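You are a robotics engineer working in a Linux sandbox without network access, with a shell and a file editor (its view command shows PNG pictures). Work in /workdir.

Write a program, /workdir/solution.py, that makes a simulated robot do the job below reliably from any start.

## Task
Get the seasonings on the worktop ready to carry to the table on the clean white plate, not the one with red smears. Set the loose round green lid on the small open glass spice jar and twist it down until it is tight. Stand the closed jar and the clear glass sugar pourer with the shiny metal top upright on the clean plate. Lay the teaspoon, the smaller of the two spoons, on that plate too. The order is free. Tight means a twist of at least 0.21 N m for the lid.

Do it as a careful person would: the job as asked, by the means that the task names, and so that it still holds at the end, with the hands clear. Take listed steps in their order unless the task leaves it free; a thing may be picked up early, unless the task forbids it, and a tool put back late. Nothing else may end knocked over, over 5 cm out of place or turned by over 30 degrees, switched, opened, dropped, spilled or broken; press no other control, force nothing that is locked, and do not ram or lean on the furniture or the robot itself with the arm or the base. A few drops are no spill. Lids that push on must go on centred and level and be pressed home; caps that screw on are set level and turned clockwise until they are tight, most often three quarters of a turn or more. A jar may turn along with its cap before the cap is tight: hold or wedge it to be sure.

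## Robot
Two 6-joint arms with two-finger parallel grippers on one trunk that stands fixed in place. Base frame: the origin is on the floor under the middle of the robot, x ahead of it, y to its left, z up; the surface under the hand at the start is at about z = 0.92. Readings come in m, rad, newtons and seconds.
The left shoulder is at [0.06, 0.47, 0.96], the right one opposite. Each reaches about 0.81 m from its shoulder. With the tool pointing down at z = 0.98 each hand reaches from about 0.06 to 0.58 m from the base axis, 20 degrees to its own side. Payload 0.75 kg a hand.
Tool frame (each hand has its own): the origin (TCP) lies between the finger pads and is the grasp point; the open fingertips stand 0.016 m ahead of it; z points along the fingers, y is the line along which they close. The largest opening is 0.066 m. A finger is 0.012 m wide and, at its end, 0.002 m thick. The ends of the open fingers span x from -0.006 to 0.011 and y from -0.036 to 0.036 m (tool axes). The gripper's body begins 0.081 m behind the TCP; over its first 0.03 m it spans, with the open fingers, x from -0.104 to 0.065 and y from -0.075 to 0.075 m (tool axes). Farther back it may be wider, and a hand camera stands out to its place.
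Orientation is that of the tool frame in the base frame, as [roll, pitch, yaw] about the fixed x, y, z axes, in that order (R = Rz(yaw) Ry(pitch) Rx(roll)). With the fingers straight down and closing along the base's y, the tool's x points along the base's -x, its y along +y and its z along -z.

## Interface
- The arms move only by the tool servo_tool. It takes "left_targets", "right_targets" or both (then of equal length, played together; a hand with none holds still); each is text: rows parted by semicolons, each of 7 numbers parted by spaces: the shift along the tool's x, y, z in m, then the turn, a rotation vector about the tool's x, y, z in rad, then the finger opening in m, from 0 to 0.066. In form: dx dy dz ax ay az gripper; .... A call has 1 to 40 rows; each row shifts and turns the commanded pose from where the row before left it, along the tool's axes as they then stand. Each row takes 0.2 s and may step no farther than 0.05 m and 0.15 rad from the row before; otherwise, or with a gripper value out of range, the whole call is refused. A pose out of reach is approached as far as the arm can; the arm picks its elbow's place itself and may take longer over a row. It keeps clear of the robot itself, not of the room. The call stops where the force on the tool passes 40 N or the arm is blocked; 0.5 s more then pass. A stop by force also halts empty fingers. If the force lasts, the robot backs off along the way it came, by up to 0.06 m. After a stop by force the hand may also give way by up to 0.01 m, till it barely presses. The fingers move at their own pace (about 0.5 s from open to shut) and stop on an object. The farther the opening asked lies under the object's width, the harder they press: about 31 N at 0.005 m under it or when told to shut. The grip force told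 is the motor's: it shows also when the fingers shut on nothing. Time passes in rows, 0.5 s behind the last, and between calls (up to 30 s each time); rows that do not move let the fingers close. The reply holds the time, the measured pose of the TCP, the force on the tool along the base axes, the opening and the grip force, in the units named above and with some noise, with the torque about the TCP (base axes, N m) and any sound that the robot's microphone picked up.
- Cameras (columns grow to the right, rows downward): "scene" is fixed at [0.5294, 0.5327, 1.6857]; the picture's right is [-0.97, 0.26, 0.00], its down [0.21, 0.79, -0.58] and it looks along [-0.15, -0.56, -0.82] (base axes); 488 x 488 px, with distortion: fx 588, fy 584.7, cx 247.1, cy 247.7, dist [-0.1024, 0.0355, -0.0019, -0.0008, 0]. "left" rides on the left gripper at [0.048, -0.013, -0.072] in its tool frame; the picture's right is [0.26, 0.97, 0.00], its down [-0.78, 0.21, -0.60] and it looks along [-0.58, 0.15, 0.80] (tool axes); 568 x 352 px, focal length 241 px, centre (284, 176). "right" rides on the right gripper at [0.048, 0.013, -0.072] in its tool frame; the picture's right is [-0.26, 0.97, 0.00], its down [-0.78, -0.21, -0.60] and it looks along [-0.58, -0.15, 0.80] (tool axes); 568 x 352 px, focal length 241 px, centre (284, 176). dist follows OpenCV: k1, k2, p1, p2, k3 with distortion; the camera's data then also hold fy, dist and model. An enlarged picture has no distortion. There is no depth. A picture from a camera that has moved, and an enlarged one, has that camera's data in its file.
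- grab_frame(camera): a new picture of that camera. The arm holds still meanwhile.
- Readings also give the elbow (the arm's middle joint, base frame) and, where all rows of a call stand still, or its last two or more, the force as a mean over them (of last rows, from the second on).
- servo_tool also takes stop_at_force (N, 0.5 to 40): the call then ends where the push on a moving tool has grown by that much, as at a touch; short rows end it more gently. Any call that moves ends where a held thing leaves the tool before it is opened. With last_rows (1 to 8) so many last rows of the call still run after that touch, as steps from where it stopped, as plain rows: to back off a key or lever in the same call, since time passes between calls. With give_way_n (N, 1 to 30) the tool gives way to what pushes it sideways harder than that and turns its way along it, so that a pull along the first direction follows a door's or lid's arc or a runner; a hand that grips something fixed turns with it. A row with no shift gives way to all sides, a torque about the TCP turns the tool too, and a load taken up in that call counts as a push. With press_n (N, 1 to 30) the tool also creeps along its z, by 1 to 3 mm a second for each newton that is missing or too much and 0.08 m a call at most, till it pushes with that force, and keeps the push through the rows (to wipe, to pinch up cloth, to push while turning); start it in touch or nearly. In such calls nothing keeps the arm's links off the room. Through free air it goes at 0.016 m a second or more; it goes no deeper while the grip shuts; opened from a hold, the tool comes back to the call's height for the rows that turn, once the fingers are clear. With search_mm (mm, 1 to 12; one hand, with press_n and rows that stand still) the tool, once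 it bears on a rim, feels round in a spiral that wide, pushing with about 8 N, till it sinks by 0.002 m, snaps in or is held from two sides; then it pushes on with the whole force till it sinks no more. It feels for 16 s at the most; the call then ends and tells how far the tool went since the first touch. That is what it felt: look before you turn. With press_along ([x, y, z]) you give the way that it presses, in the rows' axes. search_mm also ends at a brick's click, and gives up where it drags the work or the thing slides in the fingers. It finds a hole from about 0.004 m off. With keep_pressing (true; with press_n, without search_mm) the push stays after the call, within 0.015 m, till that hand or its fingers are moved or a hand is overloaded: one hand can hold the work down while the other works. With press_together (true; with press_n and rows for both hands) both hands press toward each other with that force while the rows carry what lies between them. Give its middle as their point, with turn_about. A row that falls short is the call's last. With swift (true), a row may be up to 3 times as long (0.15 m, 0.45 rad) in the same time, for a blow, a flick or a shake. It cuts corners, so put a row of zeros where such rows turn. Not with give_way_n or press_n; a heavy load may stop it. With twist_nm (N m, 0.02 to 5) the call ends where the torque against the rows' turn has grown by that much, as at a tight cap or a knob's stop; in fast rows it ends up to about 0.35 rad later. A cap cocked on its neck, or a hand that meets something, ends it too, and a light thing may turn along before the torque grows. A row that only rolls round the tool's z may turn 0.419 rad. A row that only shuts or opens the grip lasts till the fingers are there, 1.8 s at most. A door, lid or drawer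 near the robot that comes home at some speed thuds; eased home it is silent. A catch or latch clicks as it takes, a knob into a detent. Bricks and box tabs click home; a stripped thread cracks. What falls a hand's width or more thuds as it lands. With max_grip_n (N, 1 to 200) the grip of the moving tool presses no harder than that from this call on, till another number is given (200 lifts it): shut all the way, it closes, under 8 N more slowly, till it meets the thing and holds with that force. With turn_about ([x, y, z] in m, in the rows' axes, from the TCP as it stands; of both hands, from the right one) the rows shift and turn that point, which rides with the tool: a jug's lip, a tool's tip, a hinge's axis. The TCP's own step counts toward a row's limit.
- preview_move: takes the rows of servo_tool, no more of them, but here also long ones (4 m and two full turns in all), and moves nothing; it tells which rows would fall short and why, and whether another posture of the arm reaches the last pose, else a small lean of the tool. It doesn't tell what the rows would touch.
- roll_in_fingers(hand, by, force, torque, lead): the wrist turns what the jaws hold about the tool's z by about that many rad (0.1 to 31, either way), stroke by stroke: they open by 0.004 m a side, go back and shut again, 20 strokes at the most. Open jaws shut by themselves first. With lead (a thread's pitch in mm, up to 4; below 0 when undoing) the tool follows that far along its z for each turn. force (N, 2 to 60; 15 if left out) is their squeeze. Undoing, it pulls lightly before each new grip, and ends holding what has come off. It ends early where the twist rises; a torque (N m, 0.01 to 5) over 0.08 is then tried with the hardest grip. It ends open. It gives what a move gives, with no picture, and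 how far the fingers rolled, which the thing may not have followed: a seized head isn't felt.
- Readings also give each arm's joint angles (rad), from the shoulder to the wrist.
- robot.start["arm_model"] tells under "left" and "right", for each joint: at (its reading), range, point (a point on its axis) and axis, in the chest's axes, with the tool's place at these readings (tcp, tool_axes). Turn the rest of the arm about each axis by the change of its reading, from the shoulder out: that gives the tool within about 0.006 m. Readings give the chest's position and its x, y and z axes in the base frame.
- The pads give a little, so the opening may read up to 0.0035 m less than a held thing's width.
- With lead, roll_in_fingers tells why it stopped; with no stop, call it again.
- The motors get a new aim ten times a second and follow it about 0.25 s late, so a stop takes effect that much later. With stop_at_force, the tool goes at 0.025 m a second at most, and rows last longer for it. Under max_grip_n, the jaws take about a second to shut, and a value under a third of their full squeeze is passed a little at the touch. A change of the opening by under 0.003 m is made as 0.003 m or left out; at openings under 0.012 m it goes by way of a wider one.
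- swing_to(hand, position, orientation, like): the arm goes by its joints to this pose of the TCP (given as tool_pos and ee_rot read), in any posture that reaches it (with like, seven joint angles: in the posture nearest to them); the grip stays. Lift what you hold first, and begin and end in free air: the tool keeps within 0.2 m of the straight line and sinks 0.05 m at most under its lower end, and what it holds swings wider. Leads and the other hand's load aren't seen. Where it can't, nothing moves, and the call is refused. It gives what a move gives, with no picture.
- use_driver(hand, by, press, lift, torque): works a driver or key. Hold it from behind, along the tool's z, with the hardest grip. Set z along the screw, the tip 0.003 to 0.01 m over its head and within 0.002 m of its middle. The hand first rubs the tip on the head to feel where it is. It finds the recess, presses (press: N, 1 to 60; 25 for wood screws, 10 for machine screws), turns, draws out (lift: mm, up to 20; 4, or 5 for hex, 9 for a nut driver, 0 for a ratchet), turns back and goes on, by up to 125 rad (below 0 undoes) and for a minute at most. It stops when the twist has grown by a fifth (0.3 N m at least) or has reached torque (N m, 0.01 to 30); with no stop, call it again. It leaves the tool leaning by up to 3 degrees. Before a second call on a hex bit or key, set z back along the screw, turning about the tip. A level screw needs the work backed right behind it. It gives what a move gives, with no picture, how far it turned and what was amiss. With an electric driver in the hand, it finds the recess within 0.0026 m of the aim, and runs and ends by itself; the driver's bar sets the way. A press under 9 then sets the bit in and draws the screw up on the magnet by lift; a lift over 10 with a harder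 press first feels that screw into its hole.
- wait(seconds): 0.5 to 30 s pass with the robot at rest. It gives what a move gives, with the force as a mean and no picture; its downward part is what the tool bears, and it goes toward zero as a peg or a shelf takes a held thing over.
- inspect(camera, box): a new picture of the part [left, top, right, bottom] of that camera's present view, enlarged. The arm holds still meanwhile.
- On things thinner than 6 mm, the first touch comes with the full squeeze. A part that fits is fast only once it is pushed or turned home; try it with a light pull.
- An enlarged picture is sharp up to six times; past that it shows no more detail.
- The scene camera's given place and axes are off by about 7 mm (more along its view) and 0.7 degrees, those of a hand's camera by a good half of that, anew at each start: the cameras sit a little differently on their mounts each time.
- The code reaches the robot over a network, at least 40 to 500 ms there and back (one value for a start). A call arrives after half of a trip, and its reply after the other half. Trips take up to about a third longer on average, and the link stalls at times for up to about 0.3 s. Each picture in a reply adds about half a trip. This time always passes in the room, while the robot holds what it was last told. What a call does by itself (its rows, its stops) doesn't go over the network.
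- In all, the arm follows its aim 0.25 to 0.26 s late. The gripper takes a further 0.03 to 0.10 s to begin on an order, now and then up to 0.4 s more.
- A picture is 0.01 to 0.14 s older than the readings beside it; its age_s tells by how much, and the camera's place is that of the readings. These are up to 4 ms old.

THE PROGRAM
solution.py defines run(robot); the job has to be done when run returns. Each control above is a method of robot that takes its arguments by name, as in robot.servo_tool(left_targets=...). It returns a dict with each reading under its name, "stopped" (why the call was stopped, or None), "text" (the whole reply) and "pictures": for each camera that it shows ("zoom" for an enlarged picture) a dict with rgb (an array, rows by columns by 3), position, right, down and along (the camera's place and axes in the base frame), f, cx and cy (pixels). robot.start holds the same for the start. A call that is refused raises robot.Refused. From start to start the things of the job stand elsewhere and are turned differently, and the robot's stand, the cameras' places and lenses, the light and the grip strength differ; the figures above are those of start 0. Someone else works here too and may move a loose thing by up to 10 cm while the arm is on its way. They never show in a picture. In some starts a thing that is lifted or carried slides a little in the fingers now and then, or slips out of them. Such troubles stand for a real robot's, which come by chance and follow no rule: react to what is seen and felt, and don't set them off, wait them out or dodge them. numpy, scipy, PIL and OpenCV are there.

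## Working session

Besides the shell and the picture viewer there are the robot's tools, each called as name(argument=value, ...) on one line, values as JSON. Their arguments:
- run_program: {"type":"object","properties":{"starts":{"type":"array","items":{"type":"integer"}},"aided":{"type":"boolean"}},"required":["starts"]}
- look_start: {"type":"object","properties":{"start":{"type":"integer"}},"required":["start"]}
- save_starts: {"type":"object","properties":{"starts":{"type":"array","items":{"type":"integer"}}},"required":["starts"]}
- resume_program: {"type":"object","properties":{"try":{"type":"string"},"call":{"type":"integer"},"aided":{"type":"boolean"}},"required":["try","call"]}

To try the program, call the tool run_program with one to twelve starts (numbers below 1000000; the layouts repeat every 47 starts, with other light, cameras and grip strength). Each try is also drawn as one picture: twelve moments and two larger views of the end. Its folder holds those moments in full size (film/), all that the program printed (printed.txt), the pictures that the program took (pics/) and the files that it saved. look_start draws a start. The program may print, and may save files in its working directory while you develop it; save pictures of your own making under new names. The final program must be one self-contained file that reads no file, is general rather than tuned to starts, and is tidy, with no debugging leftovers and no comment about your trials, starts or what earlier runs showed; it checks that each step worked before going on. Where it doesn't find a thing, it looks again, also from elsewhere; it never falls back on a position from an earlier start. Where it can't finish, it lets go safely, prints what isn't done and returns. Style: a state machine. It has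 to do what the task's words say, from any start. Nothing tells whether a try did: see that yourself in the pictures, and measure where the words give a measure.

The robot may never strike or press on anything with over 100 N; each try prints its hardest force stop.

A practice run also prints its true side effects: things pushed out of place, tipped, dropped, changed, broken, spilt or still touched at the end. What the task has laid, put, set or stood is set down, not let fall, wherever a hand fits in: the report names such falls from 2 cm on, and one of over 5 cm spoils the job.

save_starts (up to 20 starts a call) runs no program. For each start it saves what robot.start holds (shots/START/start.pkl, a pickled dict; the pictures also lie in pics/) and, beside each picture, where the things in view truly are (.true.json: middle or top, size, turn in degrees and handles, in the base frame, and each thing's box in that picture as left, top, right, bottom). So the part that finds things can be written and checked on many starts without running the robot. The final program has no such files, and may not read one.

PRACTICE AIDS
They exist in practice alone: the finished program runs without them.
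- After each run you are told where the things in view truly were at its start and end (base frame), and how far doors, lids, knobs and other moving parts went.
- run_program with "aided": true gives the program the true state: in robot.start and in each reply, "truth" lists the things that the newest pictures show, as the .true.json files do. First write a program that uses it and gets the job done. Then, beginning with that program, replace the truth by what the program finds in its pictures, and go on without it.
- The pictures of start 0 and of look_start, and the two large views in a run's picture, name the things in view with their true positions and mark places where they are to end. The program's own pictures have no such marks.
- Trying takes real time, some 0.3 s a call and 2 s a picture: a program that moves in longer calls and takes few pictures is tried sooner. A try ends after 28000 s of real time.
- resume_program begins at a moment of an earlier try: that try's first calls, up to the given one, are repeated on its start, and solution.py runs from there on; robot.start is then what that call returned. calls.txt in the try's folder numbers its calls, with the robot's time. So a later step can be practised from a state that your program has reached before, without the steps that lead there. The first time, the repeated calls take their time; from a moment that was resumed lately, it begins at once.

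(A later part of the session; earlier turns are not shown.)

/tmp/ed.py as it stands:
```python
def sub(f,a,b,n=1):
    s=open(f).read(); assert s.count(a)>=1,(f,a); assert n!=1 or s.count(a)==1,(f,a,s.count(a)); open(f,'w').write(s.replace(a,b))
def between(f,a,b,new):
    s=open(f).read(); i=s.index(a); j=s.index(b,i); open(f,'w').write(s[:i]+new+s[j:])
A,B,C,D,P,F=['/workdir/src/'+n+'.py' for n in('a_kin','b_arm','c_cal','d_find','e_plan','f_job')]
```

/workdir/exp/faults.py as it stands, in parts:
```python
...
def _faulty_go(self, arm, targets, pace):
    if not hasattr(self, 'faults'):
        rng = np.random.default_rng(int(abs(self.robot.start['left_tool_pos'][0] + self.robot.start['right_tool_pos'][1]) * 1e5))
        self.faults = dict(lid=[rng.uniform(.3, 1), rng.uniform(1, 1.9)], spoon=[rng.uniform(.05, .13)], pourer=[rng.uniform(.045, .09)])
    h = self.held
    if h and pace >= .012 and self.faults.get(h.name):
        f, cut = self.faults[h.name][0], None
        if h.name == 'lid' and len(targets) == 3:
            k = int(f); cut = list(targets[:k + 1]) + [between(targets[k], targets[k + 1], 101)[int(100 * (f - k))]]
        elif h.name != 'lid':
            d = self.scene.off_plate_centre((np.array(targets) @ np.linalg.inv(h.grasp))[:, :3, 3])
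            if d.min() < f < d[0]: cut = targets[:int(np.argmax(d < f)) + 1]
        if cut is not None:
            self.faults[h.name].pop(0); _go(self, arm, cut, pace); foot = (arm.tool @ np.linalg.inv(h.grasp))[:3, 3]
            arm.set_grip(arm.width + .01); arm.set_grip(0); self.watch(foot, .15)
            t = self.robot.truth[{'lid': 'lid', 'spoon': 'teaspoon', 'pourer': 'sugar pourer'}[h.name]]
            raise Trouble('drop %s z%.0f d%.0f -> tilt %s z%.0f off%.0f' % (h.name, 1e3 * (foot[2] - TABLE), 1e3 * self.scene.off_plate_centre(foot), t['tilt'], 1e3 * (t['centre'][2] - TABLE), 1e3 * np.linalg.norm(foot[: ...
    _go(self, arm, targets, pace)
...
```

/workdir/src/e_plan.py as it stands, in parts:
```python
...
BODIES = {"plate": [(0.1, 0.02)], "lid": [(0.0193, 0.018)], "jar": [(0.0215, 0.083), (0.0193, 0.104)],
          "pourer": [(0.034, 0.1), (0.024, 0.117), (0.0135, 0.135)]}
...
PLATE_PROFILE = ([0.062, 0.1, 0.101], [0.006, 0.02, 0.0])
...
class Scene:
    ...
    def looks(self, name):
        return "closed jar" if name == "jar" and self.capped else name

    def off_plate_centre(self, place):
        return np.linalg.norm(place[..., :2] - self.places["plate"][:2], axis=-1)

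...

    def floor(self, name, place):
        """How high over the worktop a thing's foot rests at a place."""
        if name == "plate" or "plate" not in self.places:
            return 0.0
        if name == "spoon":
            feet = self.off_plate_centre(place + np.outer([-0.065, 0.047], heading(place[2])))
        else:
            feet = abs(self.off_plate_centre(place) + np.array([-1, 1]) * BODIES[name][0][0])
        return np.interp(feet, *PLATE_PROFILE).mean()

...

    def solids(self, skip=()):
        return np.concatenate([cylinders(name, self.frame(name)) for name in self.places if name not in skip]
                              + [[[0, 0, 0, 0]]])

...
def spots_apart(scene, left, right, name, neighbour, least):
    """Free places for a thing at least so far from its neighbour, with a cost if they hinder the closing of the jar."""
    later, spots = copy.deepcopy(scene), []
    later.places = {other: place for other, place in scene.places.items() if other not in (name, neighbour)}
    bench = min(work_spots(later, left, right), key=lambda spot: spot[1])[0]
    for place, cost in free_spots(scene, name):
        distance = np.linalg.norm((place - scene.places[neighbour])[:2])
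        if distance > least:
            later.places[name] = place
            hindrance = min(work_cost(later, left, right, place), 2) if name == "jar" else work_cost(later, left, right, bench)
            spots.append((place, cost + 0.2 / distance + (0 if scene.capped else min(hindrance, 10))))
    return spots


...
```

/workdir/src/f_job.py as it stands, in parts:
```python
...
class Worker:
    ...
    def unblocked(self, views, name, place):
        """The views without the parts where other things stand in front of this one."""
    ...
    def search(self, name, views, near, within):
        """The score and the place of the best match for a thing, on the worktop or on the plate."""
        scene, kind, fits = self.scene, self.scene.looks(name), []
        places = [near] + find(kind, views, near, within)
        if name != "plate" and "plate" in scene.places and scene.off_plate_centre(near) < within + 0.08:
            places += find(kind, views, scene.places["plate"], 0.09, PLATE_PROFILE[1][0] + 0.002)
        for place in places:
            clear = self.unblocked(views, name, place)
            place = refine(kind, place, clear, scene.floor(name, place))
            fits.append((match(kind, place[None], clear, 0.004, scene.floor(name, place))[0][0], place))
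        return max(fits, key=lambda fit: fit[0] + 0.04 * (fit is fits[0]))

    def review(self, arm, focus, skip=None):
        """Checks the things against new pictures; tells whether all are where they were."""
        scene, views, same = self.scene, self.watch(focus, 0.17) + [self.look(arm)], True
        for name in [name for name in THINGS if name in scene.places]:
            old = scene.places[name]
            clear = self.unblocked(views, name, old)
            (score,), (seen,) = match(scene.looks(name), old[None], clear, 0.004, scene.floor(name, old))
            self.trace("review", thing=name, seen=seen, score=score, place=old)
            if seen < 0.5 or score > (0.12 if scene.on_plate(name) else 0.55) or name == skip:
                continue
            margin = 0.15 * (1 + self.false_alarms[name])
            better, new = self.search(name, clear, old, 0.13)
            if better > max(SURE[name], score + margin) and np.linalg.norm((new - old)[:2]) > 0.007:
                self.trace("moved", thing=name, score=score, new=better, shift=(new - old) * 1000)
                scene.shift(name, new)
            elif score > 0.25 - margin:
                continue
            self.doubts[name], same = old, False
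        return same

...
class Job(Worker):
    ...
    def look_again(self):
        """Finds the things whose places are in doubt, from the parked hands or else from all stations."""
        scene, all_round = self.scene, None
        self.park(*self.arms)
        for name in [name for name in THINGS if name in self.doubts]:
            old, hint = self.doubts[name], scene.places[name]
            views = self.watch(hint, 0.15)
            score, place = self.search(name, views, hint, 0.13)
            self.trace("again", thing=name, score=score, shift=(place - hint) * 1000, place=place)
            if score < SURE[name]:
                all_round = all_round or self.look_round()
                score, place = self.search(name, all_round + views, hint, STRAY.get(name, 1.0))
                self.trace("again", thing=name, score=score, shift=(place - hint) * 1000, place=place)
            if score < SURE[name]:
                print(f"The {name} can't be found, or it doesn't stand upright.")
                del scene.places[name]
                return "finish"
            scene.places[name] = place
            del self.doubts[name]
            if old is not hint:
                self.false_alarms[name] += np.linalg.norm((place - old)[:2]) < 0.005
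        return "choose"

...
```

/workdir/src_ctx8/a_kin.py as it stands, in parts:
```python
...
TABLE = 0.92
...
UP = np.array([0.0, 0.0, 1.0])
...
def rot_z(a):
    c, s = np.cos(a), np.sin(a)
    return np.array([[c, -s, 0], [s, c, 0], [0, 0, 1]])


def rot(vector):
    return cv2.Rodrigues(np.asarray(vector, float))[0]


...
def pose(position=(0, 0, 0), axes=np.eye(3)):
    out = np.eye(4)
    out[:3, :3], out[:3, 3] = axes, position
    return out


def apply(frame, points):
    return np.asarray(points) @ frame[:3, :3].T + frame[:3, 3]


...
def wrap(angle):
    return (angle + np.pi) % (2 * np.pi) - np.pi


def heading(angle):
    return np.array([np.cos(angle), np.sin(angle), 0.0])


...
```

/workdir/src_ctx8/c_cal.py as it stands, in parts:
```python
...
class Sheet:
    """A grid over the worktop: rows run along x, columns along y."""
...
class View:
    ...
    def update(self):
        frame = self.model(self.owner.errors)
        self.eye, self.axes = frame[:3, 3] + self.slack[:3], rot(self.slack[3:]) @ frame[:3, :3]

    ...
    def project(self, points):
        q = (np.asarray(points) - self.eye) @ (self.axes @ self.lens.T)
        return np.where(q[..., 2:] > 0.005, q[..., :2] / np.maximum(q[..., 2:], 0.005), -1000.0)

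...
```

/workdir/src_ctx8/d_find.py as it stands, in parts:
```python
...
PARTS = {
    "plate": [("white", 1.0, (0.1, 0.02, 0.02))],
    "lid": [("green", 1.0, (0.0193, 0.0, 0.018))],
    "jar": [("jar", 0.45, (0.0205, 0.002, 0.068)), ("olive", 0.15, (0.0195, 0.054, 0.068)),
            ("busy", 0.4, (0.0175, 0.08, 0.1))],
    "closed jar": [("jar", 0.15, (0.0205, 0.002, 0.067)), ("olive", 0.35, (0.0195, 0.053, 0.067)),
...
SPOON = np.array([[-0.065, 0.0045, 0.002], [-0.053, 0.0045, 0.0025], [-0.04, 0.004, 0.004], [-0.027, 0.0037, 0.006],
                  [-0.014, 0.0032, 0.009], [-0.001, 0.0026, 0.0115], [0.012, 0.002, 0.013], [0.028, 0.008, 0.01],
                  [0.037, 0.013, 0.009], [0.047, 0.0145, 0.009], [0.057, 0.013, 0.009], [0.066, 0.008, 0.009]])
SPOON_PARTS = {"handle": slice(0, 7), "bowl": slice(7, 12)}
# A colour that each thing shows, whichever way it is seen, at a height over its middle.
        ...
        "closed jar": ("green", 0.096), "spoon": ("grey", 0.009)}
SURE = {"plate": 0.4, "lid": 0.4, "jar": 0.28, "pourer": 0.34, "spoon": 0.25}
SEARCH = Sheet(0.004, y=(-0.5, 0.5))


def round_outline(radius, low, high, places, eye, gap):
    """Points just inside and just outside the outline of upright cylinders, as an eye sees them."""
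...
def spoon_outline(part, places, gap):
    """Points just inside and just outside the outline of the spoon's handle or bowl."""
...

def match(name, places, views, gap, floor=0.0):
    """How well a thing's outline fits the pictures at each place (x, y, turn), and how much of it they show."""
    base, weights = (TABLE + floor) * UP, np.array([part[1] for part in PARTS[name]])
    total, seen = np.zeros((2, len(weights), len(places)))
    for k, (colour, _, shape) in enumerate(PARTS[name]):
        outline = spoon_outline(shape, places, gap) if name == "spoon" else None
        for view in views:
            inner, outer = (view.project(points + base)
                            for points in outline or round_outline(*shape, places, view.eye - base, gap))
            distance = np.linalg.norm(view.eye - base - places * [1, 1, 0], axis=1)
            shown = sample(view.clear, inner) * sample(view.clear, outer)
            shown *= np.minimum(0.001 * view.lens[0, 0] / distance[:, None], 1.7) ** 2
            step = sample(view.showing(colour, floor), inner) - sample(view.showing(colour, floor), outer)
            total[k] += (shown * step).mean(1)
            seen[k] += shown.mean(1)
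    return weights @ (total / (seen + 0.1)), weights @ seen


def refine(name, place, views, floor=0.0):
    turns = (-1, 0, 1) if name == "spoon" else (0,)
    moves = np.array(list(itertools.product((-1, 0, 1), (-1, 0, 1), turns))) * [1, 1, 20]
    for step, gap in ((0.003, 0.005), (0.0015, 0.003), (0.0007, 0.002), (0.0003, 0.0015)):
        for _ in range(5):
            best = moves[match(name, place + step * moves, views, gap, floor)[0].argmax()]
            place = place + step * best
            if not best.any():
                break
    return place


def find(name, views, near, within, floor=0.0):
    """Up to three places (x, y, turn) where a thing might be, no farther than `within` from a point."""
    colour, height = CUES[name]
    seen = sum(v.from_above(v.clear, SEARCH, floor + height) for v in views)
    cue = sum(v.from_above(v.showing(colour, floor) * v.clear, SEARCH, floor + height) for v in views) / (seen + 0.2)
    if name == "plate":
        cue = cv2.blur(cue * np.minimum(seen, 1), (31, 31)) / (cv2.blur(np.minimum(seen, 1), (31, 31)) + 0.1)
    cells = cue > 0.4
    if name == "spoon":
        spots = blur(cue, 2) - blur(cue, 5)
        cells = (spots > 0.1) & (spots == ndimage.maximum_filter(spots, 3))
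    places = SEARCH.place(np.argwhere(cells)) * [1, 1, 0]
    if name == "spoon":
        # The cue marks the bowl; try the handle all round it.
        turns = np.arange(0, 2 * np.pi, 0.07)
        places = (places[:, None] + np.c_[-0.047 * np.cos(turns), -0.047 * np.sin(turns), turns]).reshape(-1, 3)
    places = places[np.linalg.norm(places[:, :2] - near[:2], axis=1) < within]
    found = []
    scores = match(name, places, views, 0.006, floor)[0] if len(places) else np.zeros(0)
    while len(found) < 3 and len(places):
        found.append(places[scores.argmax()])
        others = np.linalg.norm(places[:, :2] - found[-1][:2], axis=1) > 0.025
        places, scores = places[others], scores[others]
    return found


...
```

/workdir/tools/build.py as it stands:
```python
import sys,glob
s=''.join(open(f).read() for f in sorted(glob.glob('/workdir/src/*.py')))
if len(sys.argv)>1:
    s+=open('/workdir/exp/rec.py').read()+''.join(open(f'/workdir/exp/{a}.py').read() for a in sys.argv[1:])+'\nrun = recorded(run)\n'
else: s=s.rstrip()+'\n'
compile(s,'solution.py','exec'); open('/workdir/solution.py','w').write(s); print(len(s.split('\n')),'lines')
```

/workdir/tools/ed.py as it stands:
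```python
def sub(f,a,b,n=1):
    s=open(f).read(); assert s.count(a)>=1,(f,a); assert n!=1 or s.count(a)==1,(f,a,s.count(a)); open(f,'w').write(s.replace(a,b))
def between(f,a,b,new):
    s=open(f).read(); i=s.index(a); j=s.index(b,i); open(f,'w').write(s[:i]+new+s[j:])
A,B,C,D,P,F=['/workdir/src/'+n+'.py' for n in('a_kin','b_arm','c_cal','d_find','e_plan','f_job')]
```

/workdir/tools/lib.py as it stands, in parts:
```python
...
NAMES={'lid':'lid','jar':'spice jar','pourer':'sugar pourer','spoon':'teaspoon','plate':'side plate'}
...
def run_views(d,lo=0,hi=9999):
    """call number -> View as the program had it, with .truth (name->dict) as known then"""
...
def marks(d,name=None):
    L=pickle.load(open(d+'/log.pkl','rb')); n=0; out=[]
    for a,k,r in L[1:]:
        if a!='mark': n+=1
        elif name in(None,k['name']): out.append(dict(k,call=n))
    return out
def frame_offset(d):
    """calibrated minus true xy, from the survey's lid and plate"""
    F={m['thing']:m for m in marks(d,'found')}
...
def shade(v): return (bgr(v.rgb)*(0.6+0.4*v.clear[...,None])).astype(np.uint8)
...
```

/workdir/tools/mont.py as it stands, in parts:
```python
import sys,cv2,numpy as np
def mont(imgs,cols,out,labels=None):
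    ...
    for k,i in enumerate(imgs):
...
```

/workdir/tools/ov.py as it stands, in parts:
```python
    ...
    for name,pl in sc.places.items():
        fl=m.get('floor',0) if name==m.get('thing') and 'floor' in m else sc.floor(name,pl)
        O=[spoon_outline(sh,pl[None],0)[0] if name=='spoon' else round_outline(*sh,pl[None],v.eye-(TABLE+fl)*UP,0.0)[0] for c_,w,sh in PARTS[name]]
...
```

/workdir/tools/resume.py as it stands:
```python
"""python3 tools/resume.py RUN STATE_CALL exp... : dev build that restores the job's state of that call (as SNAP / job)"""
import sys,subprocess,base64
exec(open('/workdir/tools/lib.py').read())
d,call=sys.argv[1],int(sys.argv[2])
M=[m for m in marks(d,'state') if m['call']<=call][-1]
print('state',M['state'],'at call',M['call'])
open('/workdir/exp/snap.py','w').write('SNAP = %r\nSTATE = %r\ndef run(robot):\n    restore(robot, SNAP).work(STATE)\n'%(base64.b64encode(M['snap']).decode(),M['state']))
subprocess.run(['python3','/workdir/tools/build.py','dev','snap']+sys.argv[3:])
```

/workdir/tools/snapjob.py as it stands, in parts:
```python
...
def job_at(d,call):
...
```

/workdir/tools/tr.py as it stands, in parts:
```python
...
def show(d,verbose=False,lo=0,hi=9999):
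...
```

```bash
cd /workdir; cat > /tmp/e.py <<'EOF'
exec(open('/workdir/tools/ed.py').read())
between(P,'    def floor(self, name, place):','    def solids(self','''    def rest(self, name, place):
        """How high over the worktop a thing's foot rests at a place, and the turn by which the plate makes it lean."""
        if name == "plate" or "plate" not in self.places or self.off_plate_centre(place) > 0.17:
            return 0.0, LEVEL
        if name == "spoon":
            way, along, arch, weight_at = heading(place[2]), SPOON[:, 0], SPOON_ARCH, 0.015
        else:
            way = heading(np.arctan2(*(place - self.places["plate"])[1::-1]))
            along, arch, weight_at = BODIES[name][0][0] * np.linspace(-1, 1, 21), 0.0, 0.0
        ground = np.interp(self.off_plate_centre(place + np.outer(along, way)), *PLATE_PROFILE) - arch
        slopes = np.linspace(-0.5, 0.5, 51)
        floors = (ground - np.outer(slopes, along)).max(1)
        lowest = (floors + weight_at * slopes + 1e-4 * slopes ** 2).argmin()
        return floors[lowest], np.arctan(slopes[lowest]) * np.cross(way, UP)

    def frame(self, name, place=None):
        place = self.places[name] if place is None else place
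        floor, lean = self.rest(name, place)
        return pose([place[0], place[1], TABLE + floor], rot(lean) @ rot_z(place[2]))

''')
sub(D,'''SPOON_PARTS = {''','''SPOON_ARCH = np.array([0, 0.0005, 0.002, 0.004, 0.007, 0.009, 0.01, 0.005, 0.001, 0, 0.001, 0.005])
SPOON_PARTS = {''')
sub(D,'''SEARCH = Sheet(0.004, y=(-0.5, 0.5))
''','''SEARCH = Sheet(0.004, y=(-0.5, 0.5))
LEVEL = np.zeros(3)
''')
between(D,'def match(name','            distance = np.linalg','''def match(name, places, views, gap, floor=0.0, lean=LEVEL):
    """How well a thing's outline fits the pictures at each place (x, y, turn), and how much of it they show."""
    base, weights = (TABLE + floor) * UP, np.array([part[1] for part in PARTS[name]])
    feet, axes = places[:, None] * [1, 1, 0], rot(lean)
    total, seen = np.zeros((2, len(weights), len(places)))
    for k, (colour, _, shape) in enumerate(PARTS[name]):
        outline = spoon_outline(shape, places, gap) if name == "spoon" else None
        for view in views:
            inner, outer = (view.project(base + feet + (points - feet) @ axes.T)
                            for points in outline or round_outline(*shape, places, view.eye - base, gap))
''')
between(D,'def refine(name','def find(name','''def refine(name, place, views, rest):
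    """The best place near this one; `rest` tells a thing's height and lean at a place."""
    turns = (-1, 0, 1) if name == "spoon" else (0,)
    moves = np.array(list(itertools.product((-1, 0, 1), (-1, 0, 1), turns))) * [1, 1, 20]
    for step, gap in ((0.003, 0.005), (0.0015, 0.003), (0.0007, 0.002), (0.0003, 0.0015)):
        for _ in range(5):
            best = moves[match(name, place + step * moves, views, gap, *rest(place))[0].argmax()]
            place = place + step * best
            if not best.any():
                break
    return place


''')
between(F,'''        for place in places:
            clear = self.unblocked''','''        return max(fits''','''        for place in places:
            clear = self.unblocked(views, name, place)
            place = refine(kind, place, clear, lambda p: scene.rest(name, p))
            score = match(kind, place[None], clear, 0.004, *scene.rest(name, place))[0][0]
            fits.append((score * (place[0] > scene.edge), place))
''')
sub(F,'''match(scene.looks(name), old[None], clear, 0.004, scene.floor(name, old))''','''match(scene.looks(name), old[None], clear, 0.004, *scene.rest(name, old))''')
sub(F,'''            if score < SURE[name]:
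                all_round =''','''            if score < SURE[name] + 0.06:
                all_round =''')
sub(F,'''scene.places["plate"], 0.09, PLATE''','''scene.places["plate"], 0.11, PLATE''')
sub('/workdir/tools/ov.py','sc.floor(name,pl)','sc.rest(name,pl)[0]')
EOF
python3 /tmp/e.py; cat > /tmp/t.py <<'EOF'
exec(open('/workdir/tools/snapjob.py').read())
for d,name in (('runs/028_start0','spoon'),('runs/028_start22','pourer'),('runs/028_start2','spoon'),('runs/028_start5','spoon'),('runs/028_start21','spoon'),('runs/028_start13','spoon')):
    off=frame_offset(d); A=[m for m in marks(d,'again') if m['thing']==name][:3]
    for m in A:
        j=job_at(d,m['call']); V=list(run_views(d,m['call']-2,m['call']).values()); j.scene.places.update(m['places']); j.held=None
        t0=time.time(); s,p=j.search(name,V,m['places'][name],.13); t=m['truth'][NAMES[name]]; fl,le=j.scene.rest(name,p)
        print(d[5:],m['call'],name,'old %.2f'%m['score'],((m['place']-off)[:2]-t['centre'][:2])*1e3,'new %.2f'%s,((p-off)[:2]-t['centre'][:2])*1e3,'yaw %.0f/%.0f'%(np.degrees(wrap(p[2])),t['yaw']),'floor %.0f lean %.0f / z%.0f tilt %s'%(fl*1e3,np.degrees(np.linalg.norm(le)),t['centre'][2]*1e3-920,t['tilt']),'r%.0f'%(1e3*j.scene.off_plate_centre(p)),'%.1fs'%(time.time()-t0))
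EOF
python3 /tmp/t.py
```

```text
028_start0 85 spoon old 0.26 [-72.36  99.47] new 0.74 [0.41 2.05] yaw 76/77 floor 11 lean 6 / z20 tilt 9 r58 0.1s
028_start0 117 spoon old 0.29 [-69.96 123.7 ] new 0.68 [0.19 2.12] yaw 77/77 floor 11 lean 6 / z20 tilt 9 r58 0.1s
028_start0 130 spoon old 0.29 [-68.96 125.7 ] new 0.59 [-0.51 -0.08] yaw 76/77 floor 12 lean 7 / z20 tilt 9 r60 0.1s
028_start22 82 pourer old 0.79 [-0.4   1.37] new 0.79 [-0.4   1.37] yaw 0/52 floor 0 lean 0 / z67 tilt 0 r187 0.2s
028_start22 185 pourer old 0.79 [-0.4   0.47] new 0.79 [-0.4   0.47] yaw 0/52 floor 0 lean 0 / z67 tilt 0 r188 0.2s
028_start22 238 pourer old 0.78 [-0.4   0.67] new 0.78 [-0.4   0.67] yaw 0/52 floor 0 lean 0 / z67 tilt 0 r188 0.2s
028_start2 86 spoon old 0.50 [0.36 4.51] new 0.67 [-0.14  1.41] yaw 92/94 floor 12 lean 7 / z19 tilt 20 r53 0.1s
028_start2 164 spoon old 0.55 [ 0.56 -1.29] new 0.64 [0.66 1.41] yaw 91/94 floor 12 lean 7 / z19 tilt 20 r53 0.2s
028_start2 188 spoon old 0.73 [-0.13  2.9 ] new 0.71 [-0.23  1.4 ] yaw 102/103 floor 11 lean 1 / z18 tilt 16 r47 0.3s
028_start5 84 spoon old 0.71 [0.37 0.58] new 0.71 [-1.23 -0.12] yaw -79/-81 floor 12 lean 0 / z19 tilt 6 r52 0.3s
028_start5 162 spoon old 0.70 [-0.03  0.88] new 0.68 [-1.43 -0.22] yaw -79/-81 floor 12 lean 0 / z19 tilt 6 r52 0.2s
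028_start5 242 spoon old 0.68 [-0.03  0.48] new 0.64 [-1.53  0.08] yaw -79/-81 floor 12 lean 0 / z19 tilt 6 r52 0.1s
028_start21 87 spoon old 0.32 [9.66 2.98] new 0.54 [10.56  5.98] yaw 34/37 floor 11 lean 6 / z19 tilt 11 r86 0.1s
028_start21 112 spoon old 0.67 [ 0.41 -9.38] new 0.74 [ 0.17 -1.77] yaw 101/103 floor 11 lean 6 / z18 tilt 19 r47 0.1s
028_start21 136 spoon old 0.70 [0.57 2.53] new 0.68 [0.43 3.12] yaw 99/103 floor 11 lean 1 / z18 tilt 32 r46 0.1s
028_start13 84 spoon old 0.92 [ 0.27 -0.43] new 0.92 [ 0.27 -0.43] yaw -60/-60 floor 0 lean 0 / z7 tilt 0 r214 0.1s
028_start13 123 spoon old 0.68 [ 0.86 -0.88] new 0.66 [ 0.56 -0.98] yaw 100/103 floor 10 lean 2 / z17 tilt 31 r44 0.1s
028_start13 201 spoon old 0.68 [ 0.86 -0.28] new 0.67 [ 0.86 -0.68] yaw 100/103 floor 10 lean 2 / z17 tilt 31 r44 0.1s<string>:23: DeprecationWarning: Pickle, copy, and deepcopy support will be removed from itertools in Python 3.14.
```

```bash
cd /workdir; sed -i "s/if m\['thing'\]==name\]\[:3\]/if m['thing']==name and m['truth'][NAMES[name]]['tilt']>3][:3]/; s/^for d,name in .*/for d,name in [(d,'pourer') for d in glob.glob('runs\/02[0-8]_*')]:/; s/    off=frame_offset(d)/    if not marks(d,'found'): continue\n    off=frame_offset(d)/" /tmp/t.py; python3 /tmp/t.py 2>&1 | tail -20
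```

```text
<string>:23: DeprecationWarning: Pickle, copy, and deepcopy support will be removed from itertools in Python 3.14.
028_start22 412 pourer old 0.38 [ 3.96 -8.12] new 0.53 [  8.36 -22.72] yaw 0/53 floor 15 lean 15 / z79 tilt 15 r80 0.2s
028_start22 438 pourer old 0.38 [ 5.3  -6.63] new 0.51 [  8.76 -22.32] yaw 0/54 floor 15 lean 15 / z79 tilt 15 r79 0.2s
028_start22 464 pourer old 0.42 [ 4.5  -8.63] new 0.49 [  8.2  -22.13] yaw 0/54 floor 15 lean 15 / z79 tilt 15 r80 0.2s
```

```bash
cd /workdir; cat >> /tmp/t.py <<'EOF'
        fr=j.scene.frame(name,p); print('   centre err',(apply(fr,[0,0,.0675])-off-t['centre'])*1e3,t)
EOF
sed -i "s/glob.glob('runs\/02\[0-8\]_\*')/['runs\/028_start22']/" /tmp/t.py; python3 /tmp/t.py 2>&1 | tail; python3 tools/ov.py runs/028_start22 410 412
```

```text
<string>:23: DeprecationWarning: Pickle, copy, and deepcopy support will be removed from itertools in Python 3.14.
028_start22 412 pourer old 0.38 [ 3.96 -8.12] new 0.53 [  8.36 -22.72] yaw 0/53 floor 15 lean 15 / z79 tilt 15 r80 0.2s
   centre err [ 1.41 -7.22  1.17] {'name': 'sugar pourer', 'centre': [0.416, 0.19, 0.999], 'size': [0.068, 0.068, 0.135], 'yaw': 53.0, 'tilt': 15, 'foot_top_z': [0.922, 1.077]}
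028_start22 438 pourer old 0.38 [ 5.3  -6.63] new 0.51 [  8.76 -22.32] yaw 0/54 floor 15 lean 15 / z79 tilt 15 r79 0.2s
   centre err [ 1.67 -6.88  1.17] {'name': 'sugar pourer', 'centre': [0.416, 0.19, 0.999], 'size': [0.068, 0.068, 0.135], 'yaw': 54.0, 'tilt': 15, 'foot_top_z': [0.922, 1.077]}
028_start22 464 pourer old 0.42 [ 4.5  -8.63] new 0.49 [  8.2  -22.13] yaw 0/54 floor 15 lean 15 / z79 tilt 15 r80 0.2s
   centre err [ 1.11 -6.7   1.17] {'name': 'sugar pourer', 'centre': [0.416, 0.19, 0.999], 'size': [0.068, 0.068, 0.135], 'yaw': 54.0, 'tilt': 15, 'foot_top_z': [0.922, 1.077]}
```

View /tmp/a.png

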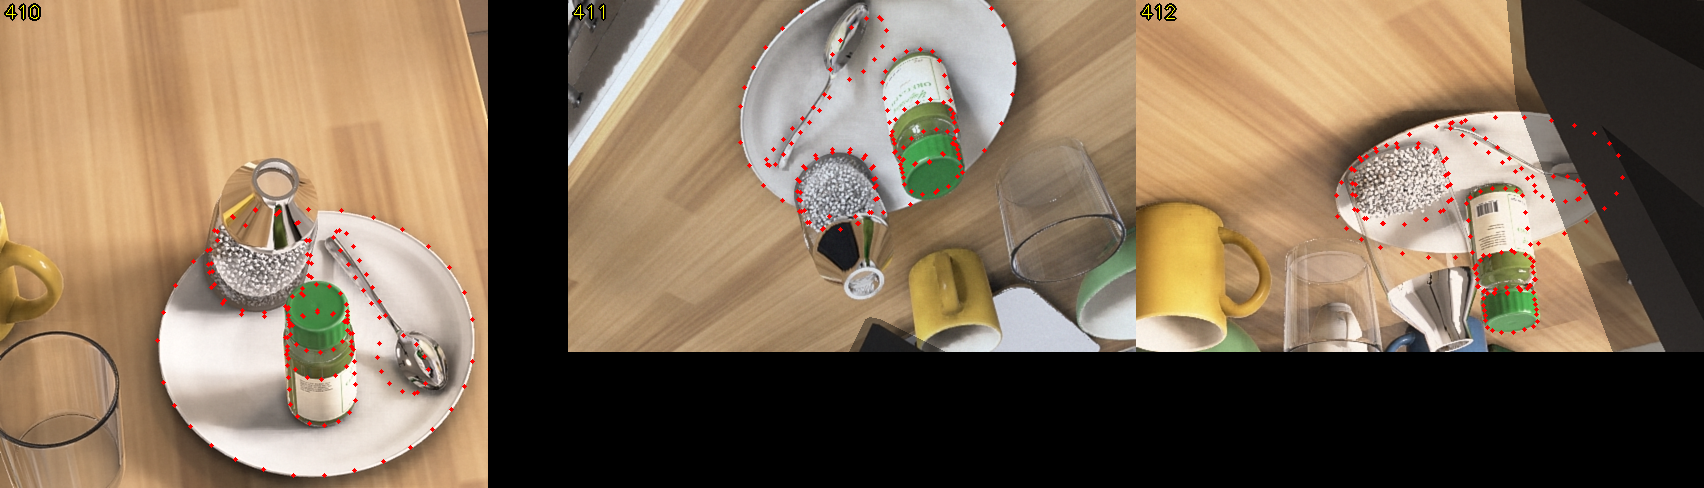

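```bash
cd /workdir; python3 tools/tr.py runs/028_start22 380 425 | cut -c1-180; python3 tools/resume.py runs/028_start22 403
```

```text
380 518s placed jar goal=[392. 278. -30.] z56 tilt 0
380 518s state look_again
385 524s again jar score=0.673 shift=[ 1.9 -1.1  0. ] err=[-0.2  0.4] z56 tilt 0
385 524s state stand_pourer
385 524s plan pourer cost=2.105 left goal=[407. 213. -36.] p0.80
396 537s at grasp pourer miss=[-0.8 -1.2  0.2  0.  -0.3 -0.1] err=[-0.1  0.7]
397 538s shut pourer width=25.9 miss=[-0.8 -1.2 -0.1  0.  -0.3 -0. ]
402 544s trouble 
402 544s state recover
403 549s state look_again
406 549s again plate score=0.492 shift=[ 0.2 -0.1  0. ] err=[ 0.1 -0.1] z10 tilt 0
409 549s again jar score=0.646 shift=[0. 0. 0.] err=[-0.2  0.4] z56 tilt 0
412 549s again pourer score=0.385 shift=[-2.6  5.9  0. ] err=[ 4.3 -8.1] z79 tilt 15
415 549s again spoon score=0.556 shift=[ -6.3   7.8 158. ] err=[-2.1  5.7] z18 tilt 30
415 549s state stand_pourer
415 549s plan pourer cost=1.95 left goal=[408. 213. -36.] p0.80
     rv: pou 0.33/2.9, pou 0.32/2.9
425 561s at grasp pourer miss=[-0.7 -0.3 -0.5 -0.4  0.3  0.1] err=[ 4.3 -8.1]
1757 lines
state look_again at call 403
```

resume_program(try="runs/028_start22", call=403, aided=true)

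```text
start 22: the program ran to its end; ended at 648 s after 91 calls; force stops 0; side effects: none; picture: runs/030_start22/film.png
truly, at the start (base frame, m): teaspoon middle [0.295, -0.101, 0.927], turned -121.0 degrees; side plate middle [0.392, 0.24, 0.93], turned -3.0 degrees; spice jar middle [0.451, -0.101, 0.97], turned -132.0 degrees; sugar pourer middle [0.458, 0.063, 0.987], turned 52.0 degrees; lid middle [0.43, -0.25, 0.929], turned -90.0 degrees; tumbler middle [0.555, 0.295, 0.966], turned -90.0 degrees; mug middle [0.598, 0.175, 0.967], turned 155.0 degrees; coffee tin lid middle [0.605, -0.145, 0.988], turned -90.0 degrees; dishwasher tablet middle [0.547, -0.242, 0.931], turned -86.0 degrees; ground coffee tin middle [0.605, -0.145, 0.955], turned -90.0 degrees; spoon middle [0.35, 0.55, 0.929], turned -90.0 degrees; dishwasher tablet middle [0.546, -0.283, 0.931], turned -96.0 degrees; tablet dish middle [0.565, -0.28, 0.934], turned -90.0 degrees; dishwasher tablet middle [0.585, -0.26, 0.931], turned -82.0 degrees; espresso cup middle [0.605, 0.39, 0.948], turned -140.0 degrees; mug middle [0.565, 0.485, 0.967], turned -55.0 degrees
truly, at the end (base frame, m): teaspoon middle [0.347, 0.225, 0.938], turned 114.0 degrees; side plate middle [0.392, 0.24, 0.93], turned -3.0 degrees; spice jar middle [0.394, 0.277, 0.976], turned -100.0 degrees; sugar pourer middle [0.408, 0.22, 0.994], turned 44.0 degrees; lid middle [0.394, 0.277, 1.021], turned -68.0 degrees; spoon middle [0.35, 0.55, 0.929], turned -90.0 degrees
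truly, parts that move: kitchen scale tare button slides from 0 (shut) to 2 (open) mm: -0 at the start, -0 to -0 on the way, -0 at the end; kettle switch turns from 0 (shut) to 14 (open) degrees: 0 at the start, 0 to 0 on the way, 0 at the end; top drawer slides from 0 (shut) to 585 (open) mm: 0 at the start, 0 to 0 on the way, 0 at the end; left hot plate heat dial turns from 210 (shut) to 0 (open) degrees: 210 at the start, 210 to 210 on the way, 210 at the end; second drawer slides from 0 (shut) to 585 (open) mm: 0 at the start, 0 to 0 on the way, 0 at the end; store cupboard drawer slides from 0 (shut) to 585 (open) mm: 0 at the start, 0 to 0 on the way, 0 at the end; kettle lid turns from 0 (shut) to 82 (open) degrees: -0 at the start, -0 to -0 on the way, -0 at the end
```

```bash
cd /workdir; python3 tools/tr.py runs/030_start22 | cut -c1-180
```

```text
0 0s state look_again
3 0s again plate score=0.449 shift=[0.1 0.  0. ] err=[ 0. -0.] z10 tilt 0
45 616s again plate score=0.481 shift=[0.1 0.  0. ] err=[ 0. -0.] z10 tilt 0
48 616s again jar score=0.659 shift=[ 0.  -0.1  0. ] err=[-0.2  0.3] z56 tilt 0
51 616s again pourer score=0.517 shift=[ 1.5 -8.3  0. ] err=[  8.4 -22.3] z79 tilt 15
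54 616s again spoon score=0.523 shift=[ -6.4   9.2 156. ] err=[-2.2  7.1] z18 tilt 30
54 616s state stand_pourer
54 616s plan pourer cost=2.189 left goal=[408. 213. -36.] p0.65
65 630s at grasp pourer miss=[ 0.5 -0.3  0.4  0.  -0.2 -0.1] err=[  8.4 -22.3]
66 631s shut pourer width=23.4 miss=[0.3 0.1 0.3 0.1 0.  0. ]
67 634s carried pourer width=23.2 miss=[ 3.2  2.7  0.6 -0.5 -0.1  0.4]
73 639s down pourer width=23.4 miss=[ 2.5  1.7 -0.4 -0.8 -0.2  0.2]
75 642s placed pourer goal=[408. 213. -36.] z74 tilt 0
75 642s state look_again
79 646s again pourer score=0.543 shift=[-0.4  3.6  0. ] err=[-0.9 -3.2] z74 tilt 0
79 646s state check
82 646s again plate score=0.484 shift=[-0.2 -0.1  0. ] err=[-0.2 -0.1] z10 tilt 0
85 646s again jar score=0.624 shift=[0.1 0.3 0. ] err=[-0.1  0.6] z56 tilt 0
88 646s again pourer score=0.563 shift=[-0.1 -0.1  0. ] err=[-1.  -3.3] z74 tilt 0
91 646s again spoon score=0.484 shift=[-0.3  0.3 -6. ] err=[-2.5  7.4] z18 tilt 30
```

```bash
cd /workdir; python3 - <<'EOF'
exec(open('/workdir/tools/lib.py').read())
for d in sorted(glob.glob('runs/02[0-9]*_start*')):
    if not os.path.exists(d+'/log.pkl'): continue
    s=[round(float(m['score']),2) for m in marks(d) if m['name'] in('found','again') and m['thing']=='plate']
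    if s and min(s)<.56: print(d,s)
V=run_views('runs/030_start22',80,82); ims=[]
for v in V.values(): ims+=[shade(v)]
for v in V.values(): ims+=[cv2.cvtColor((v.colours['white']*255).astype(np.uint8),cv2.COLOR_GRAY2BGR)]
mont(ims,3,'/tmp/a.png',list(V)*2)
EOF
```

```text
runs/020_start19 [0.86, 0.53]
runs/021_start20 [0.88, 0.5]
runs/024_start37 [0.87, 0.21, 0.69, 0.44]
runs/027_start12 [0.78, 0.5]
runs/028_start22 [0.85, 0.72, 0.6, 0.61, 0.49, 0.49, 0.47, 0.5, 0.45]
```

View /tmp/a.png

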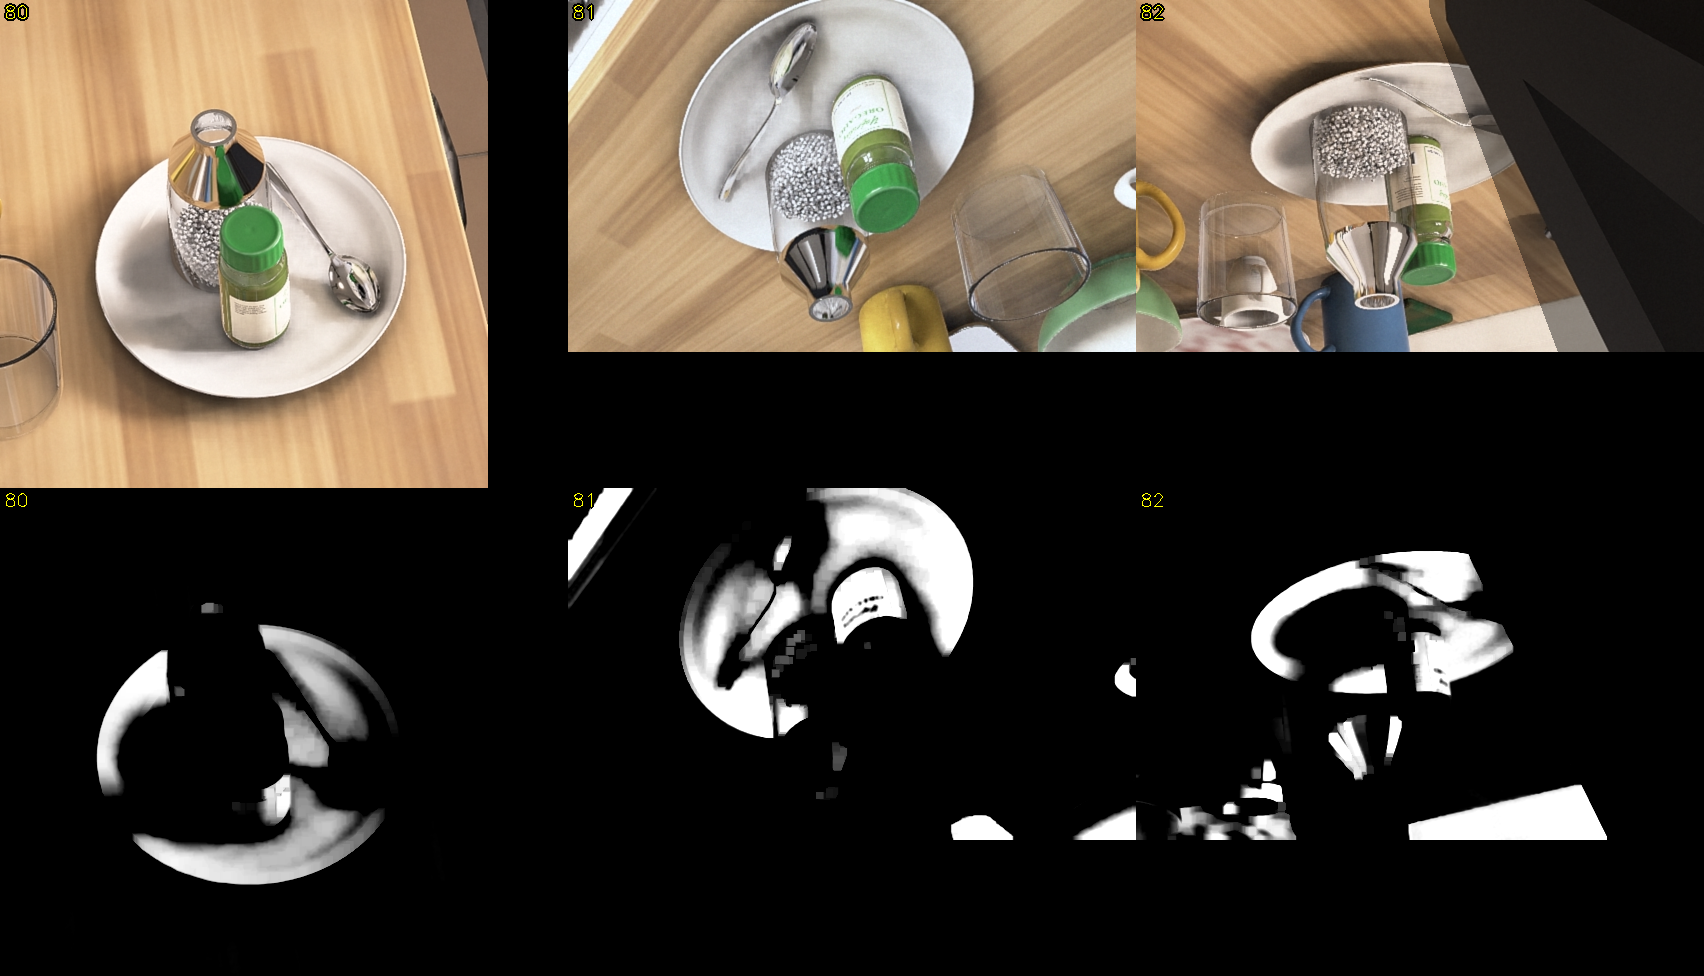

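```bash
cd /workdir; sed -i 's/SURE = {"plate": 0.4,/SURE = {"plate": 0.3,/' src/d_find.py; sed -i 's/self.faults = dict(lid=\[rng.uniform(.3, 1), rng.uniform(1, 1.9)\], spoon/self.faults = dict(spoon/' exp/faults.py; python3 tools/build.py dev faults
```

```text
1773 lines
```

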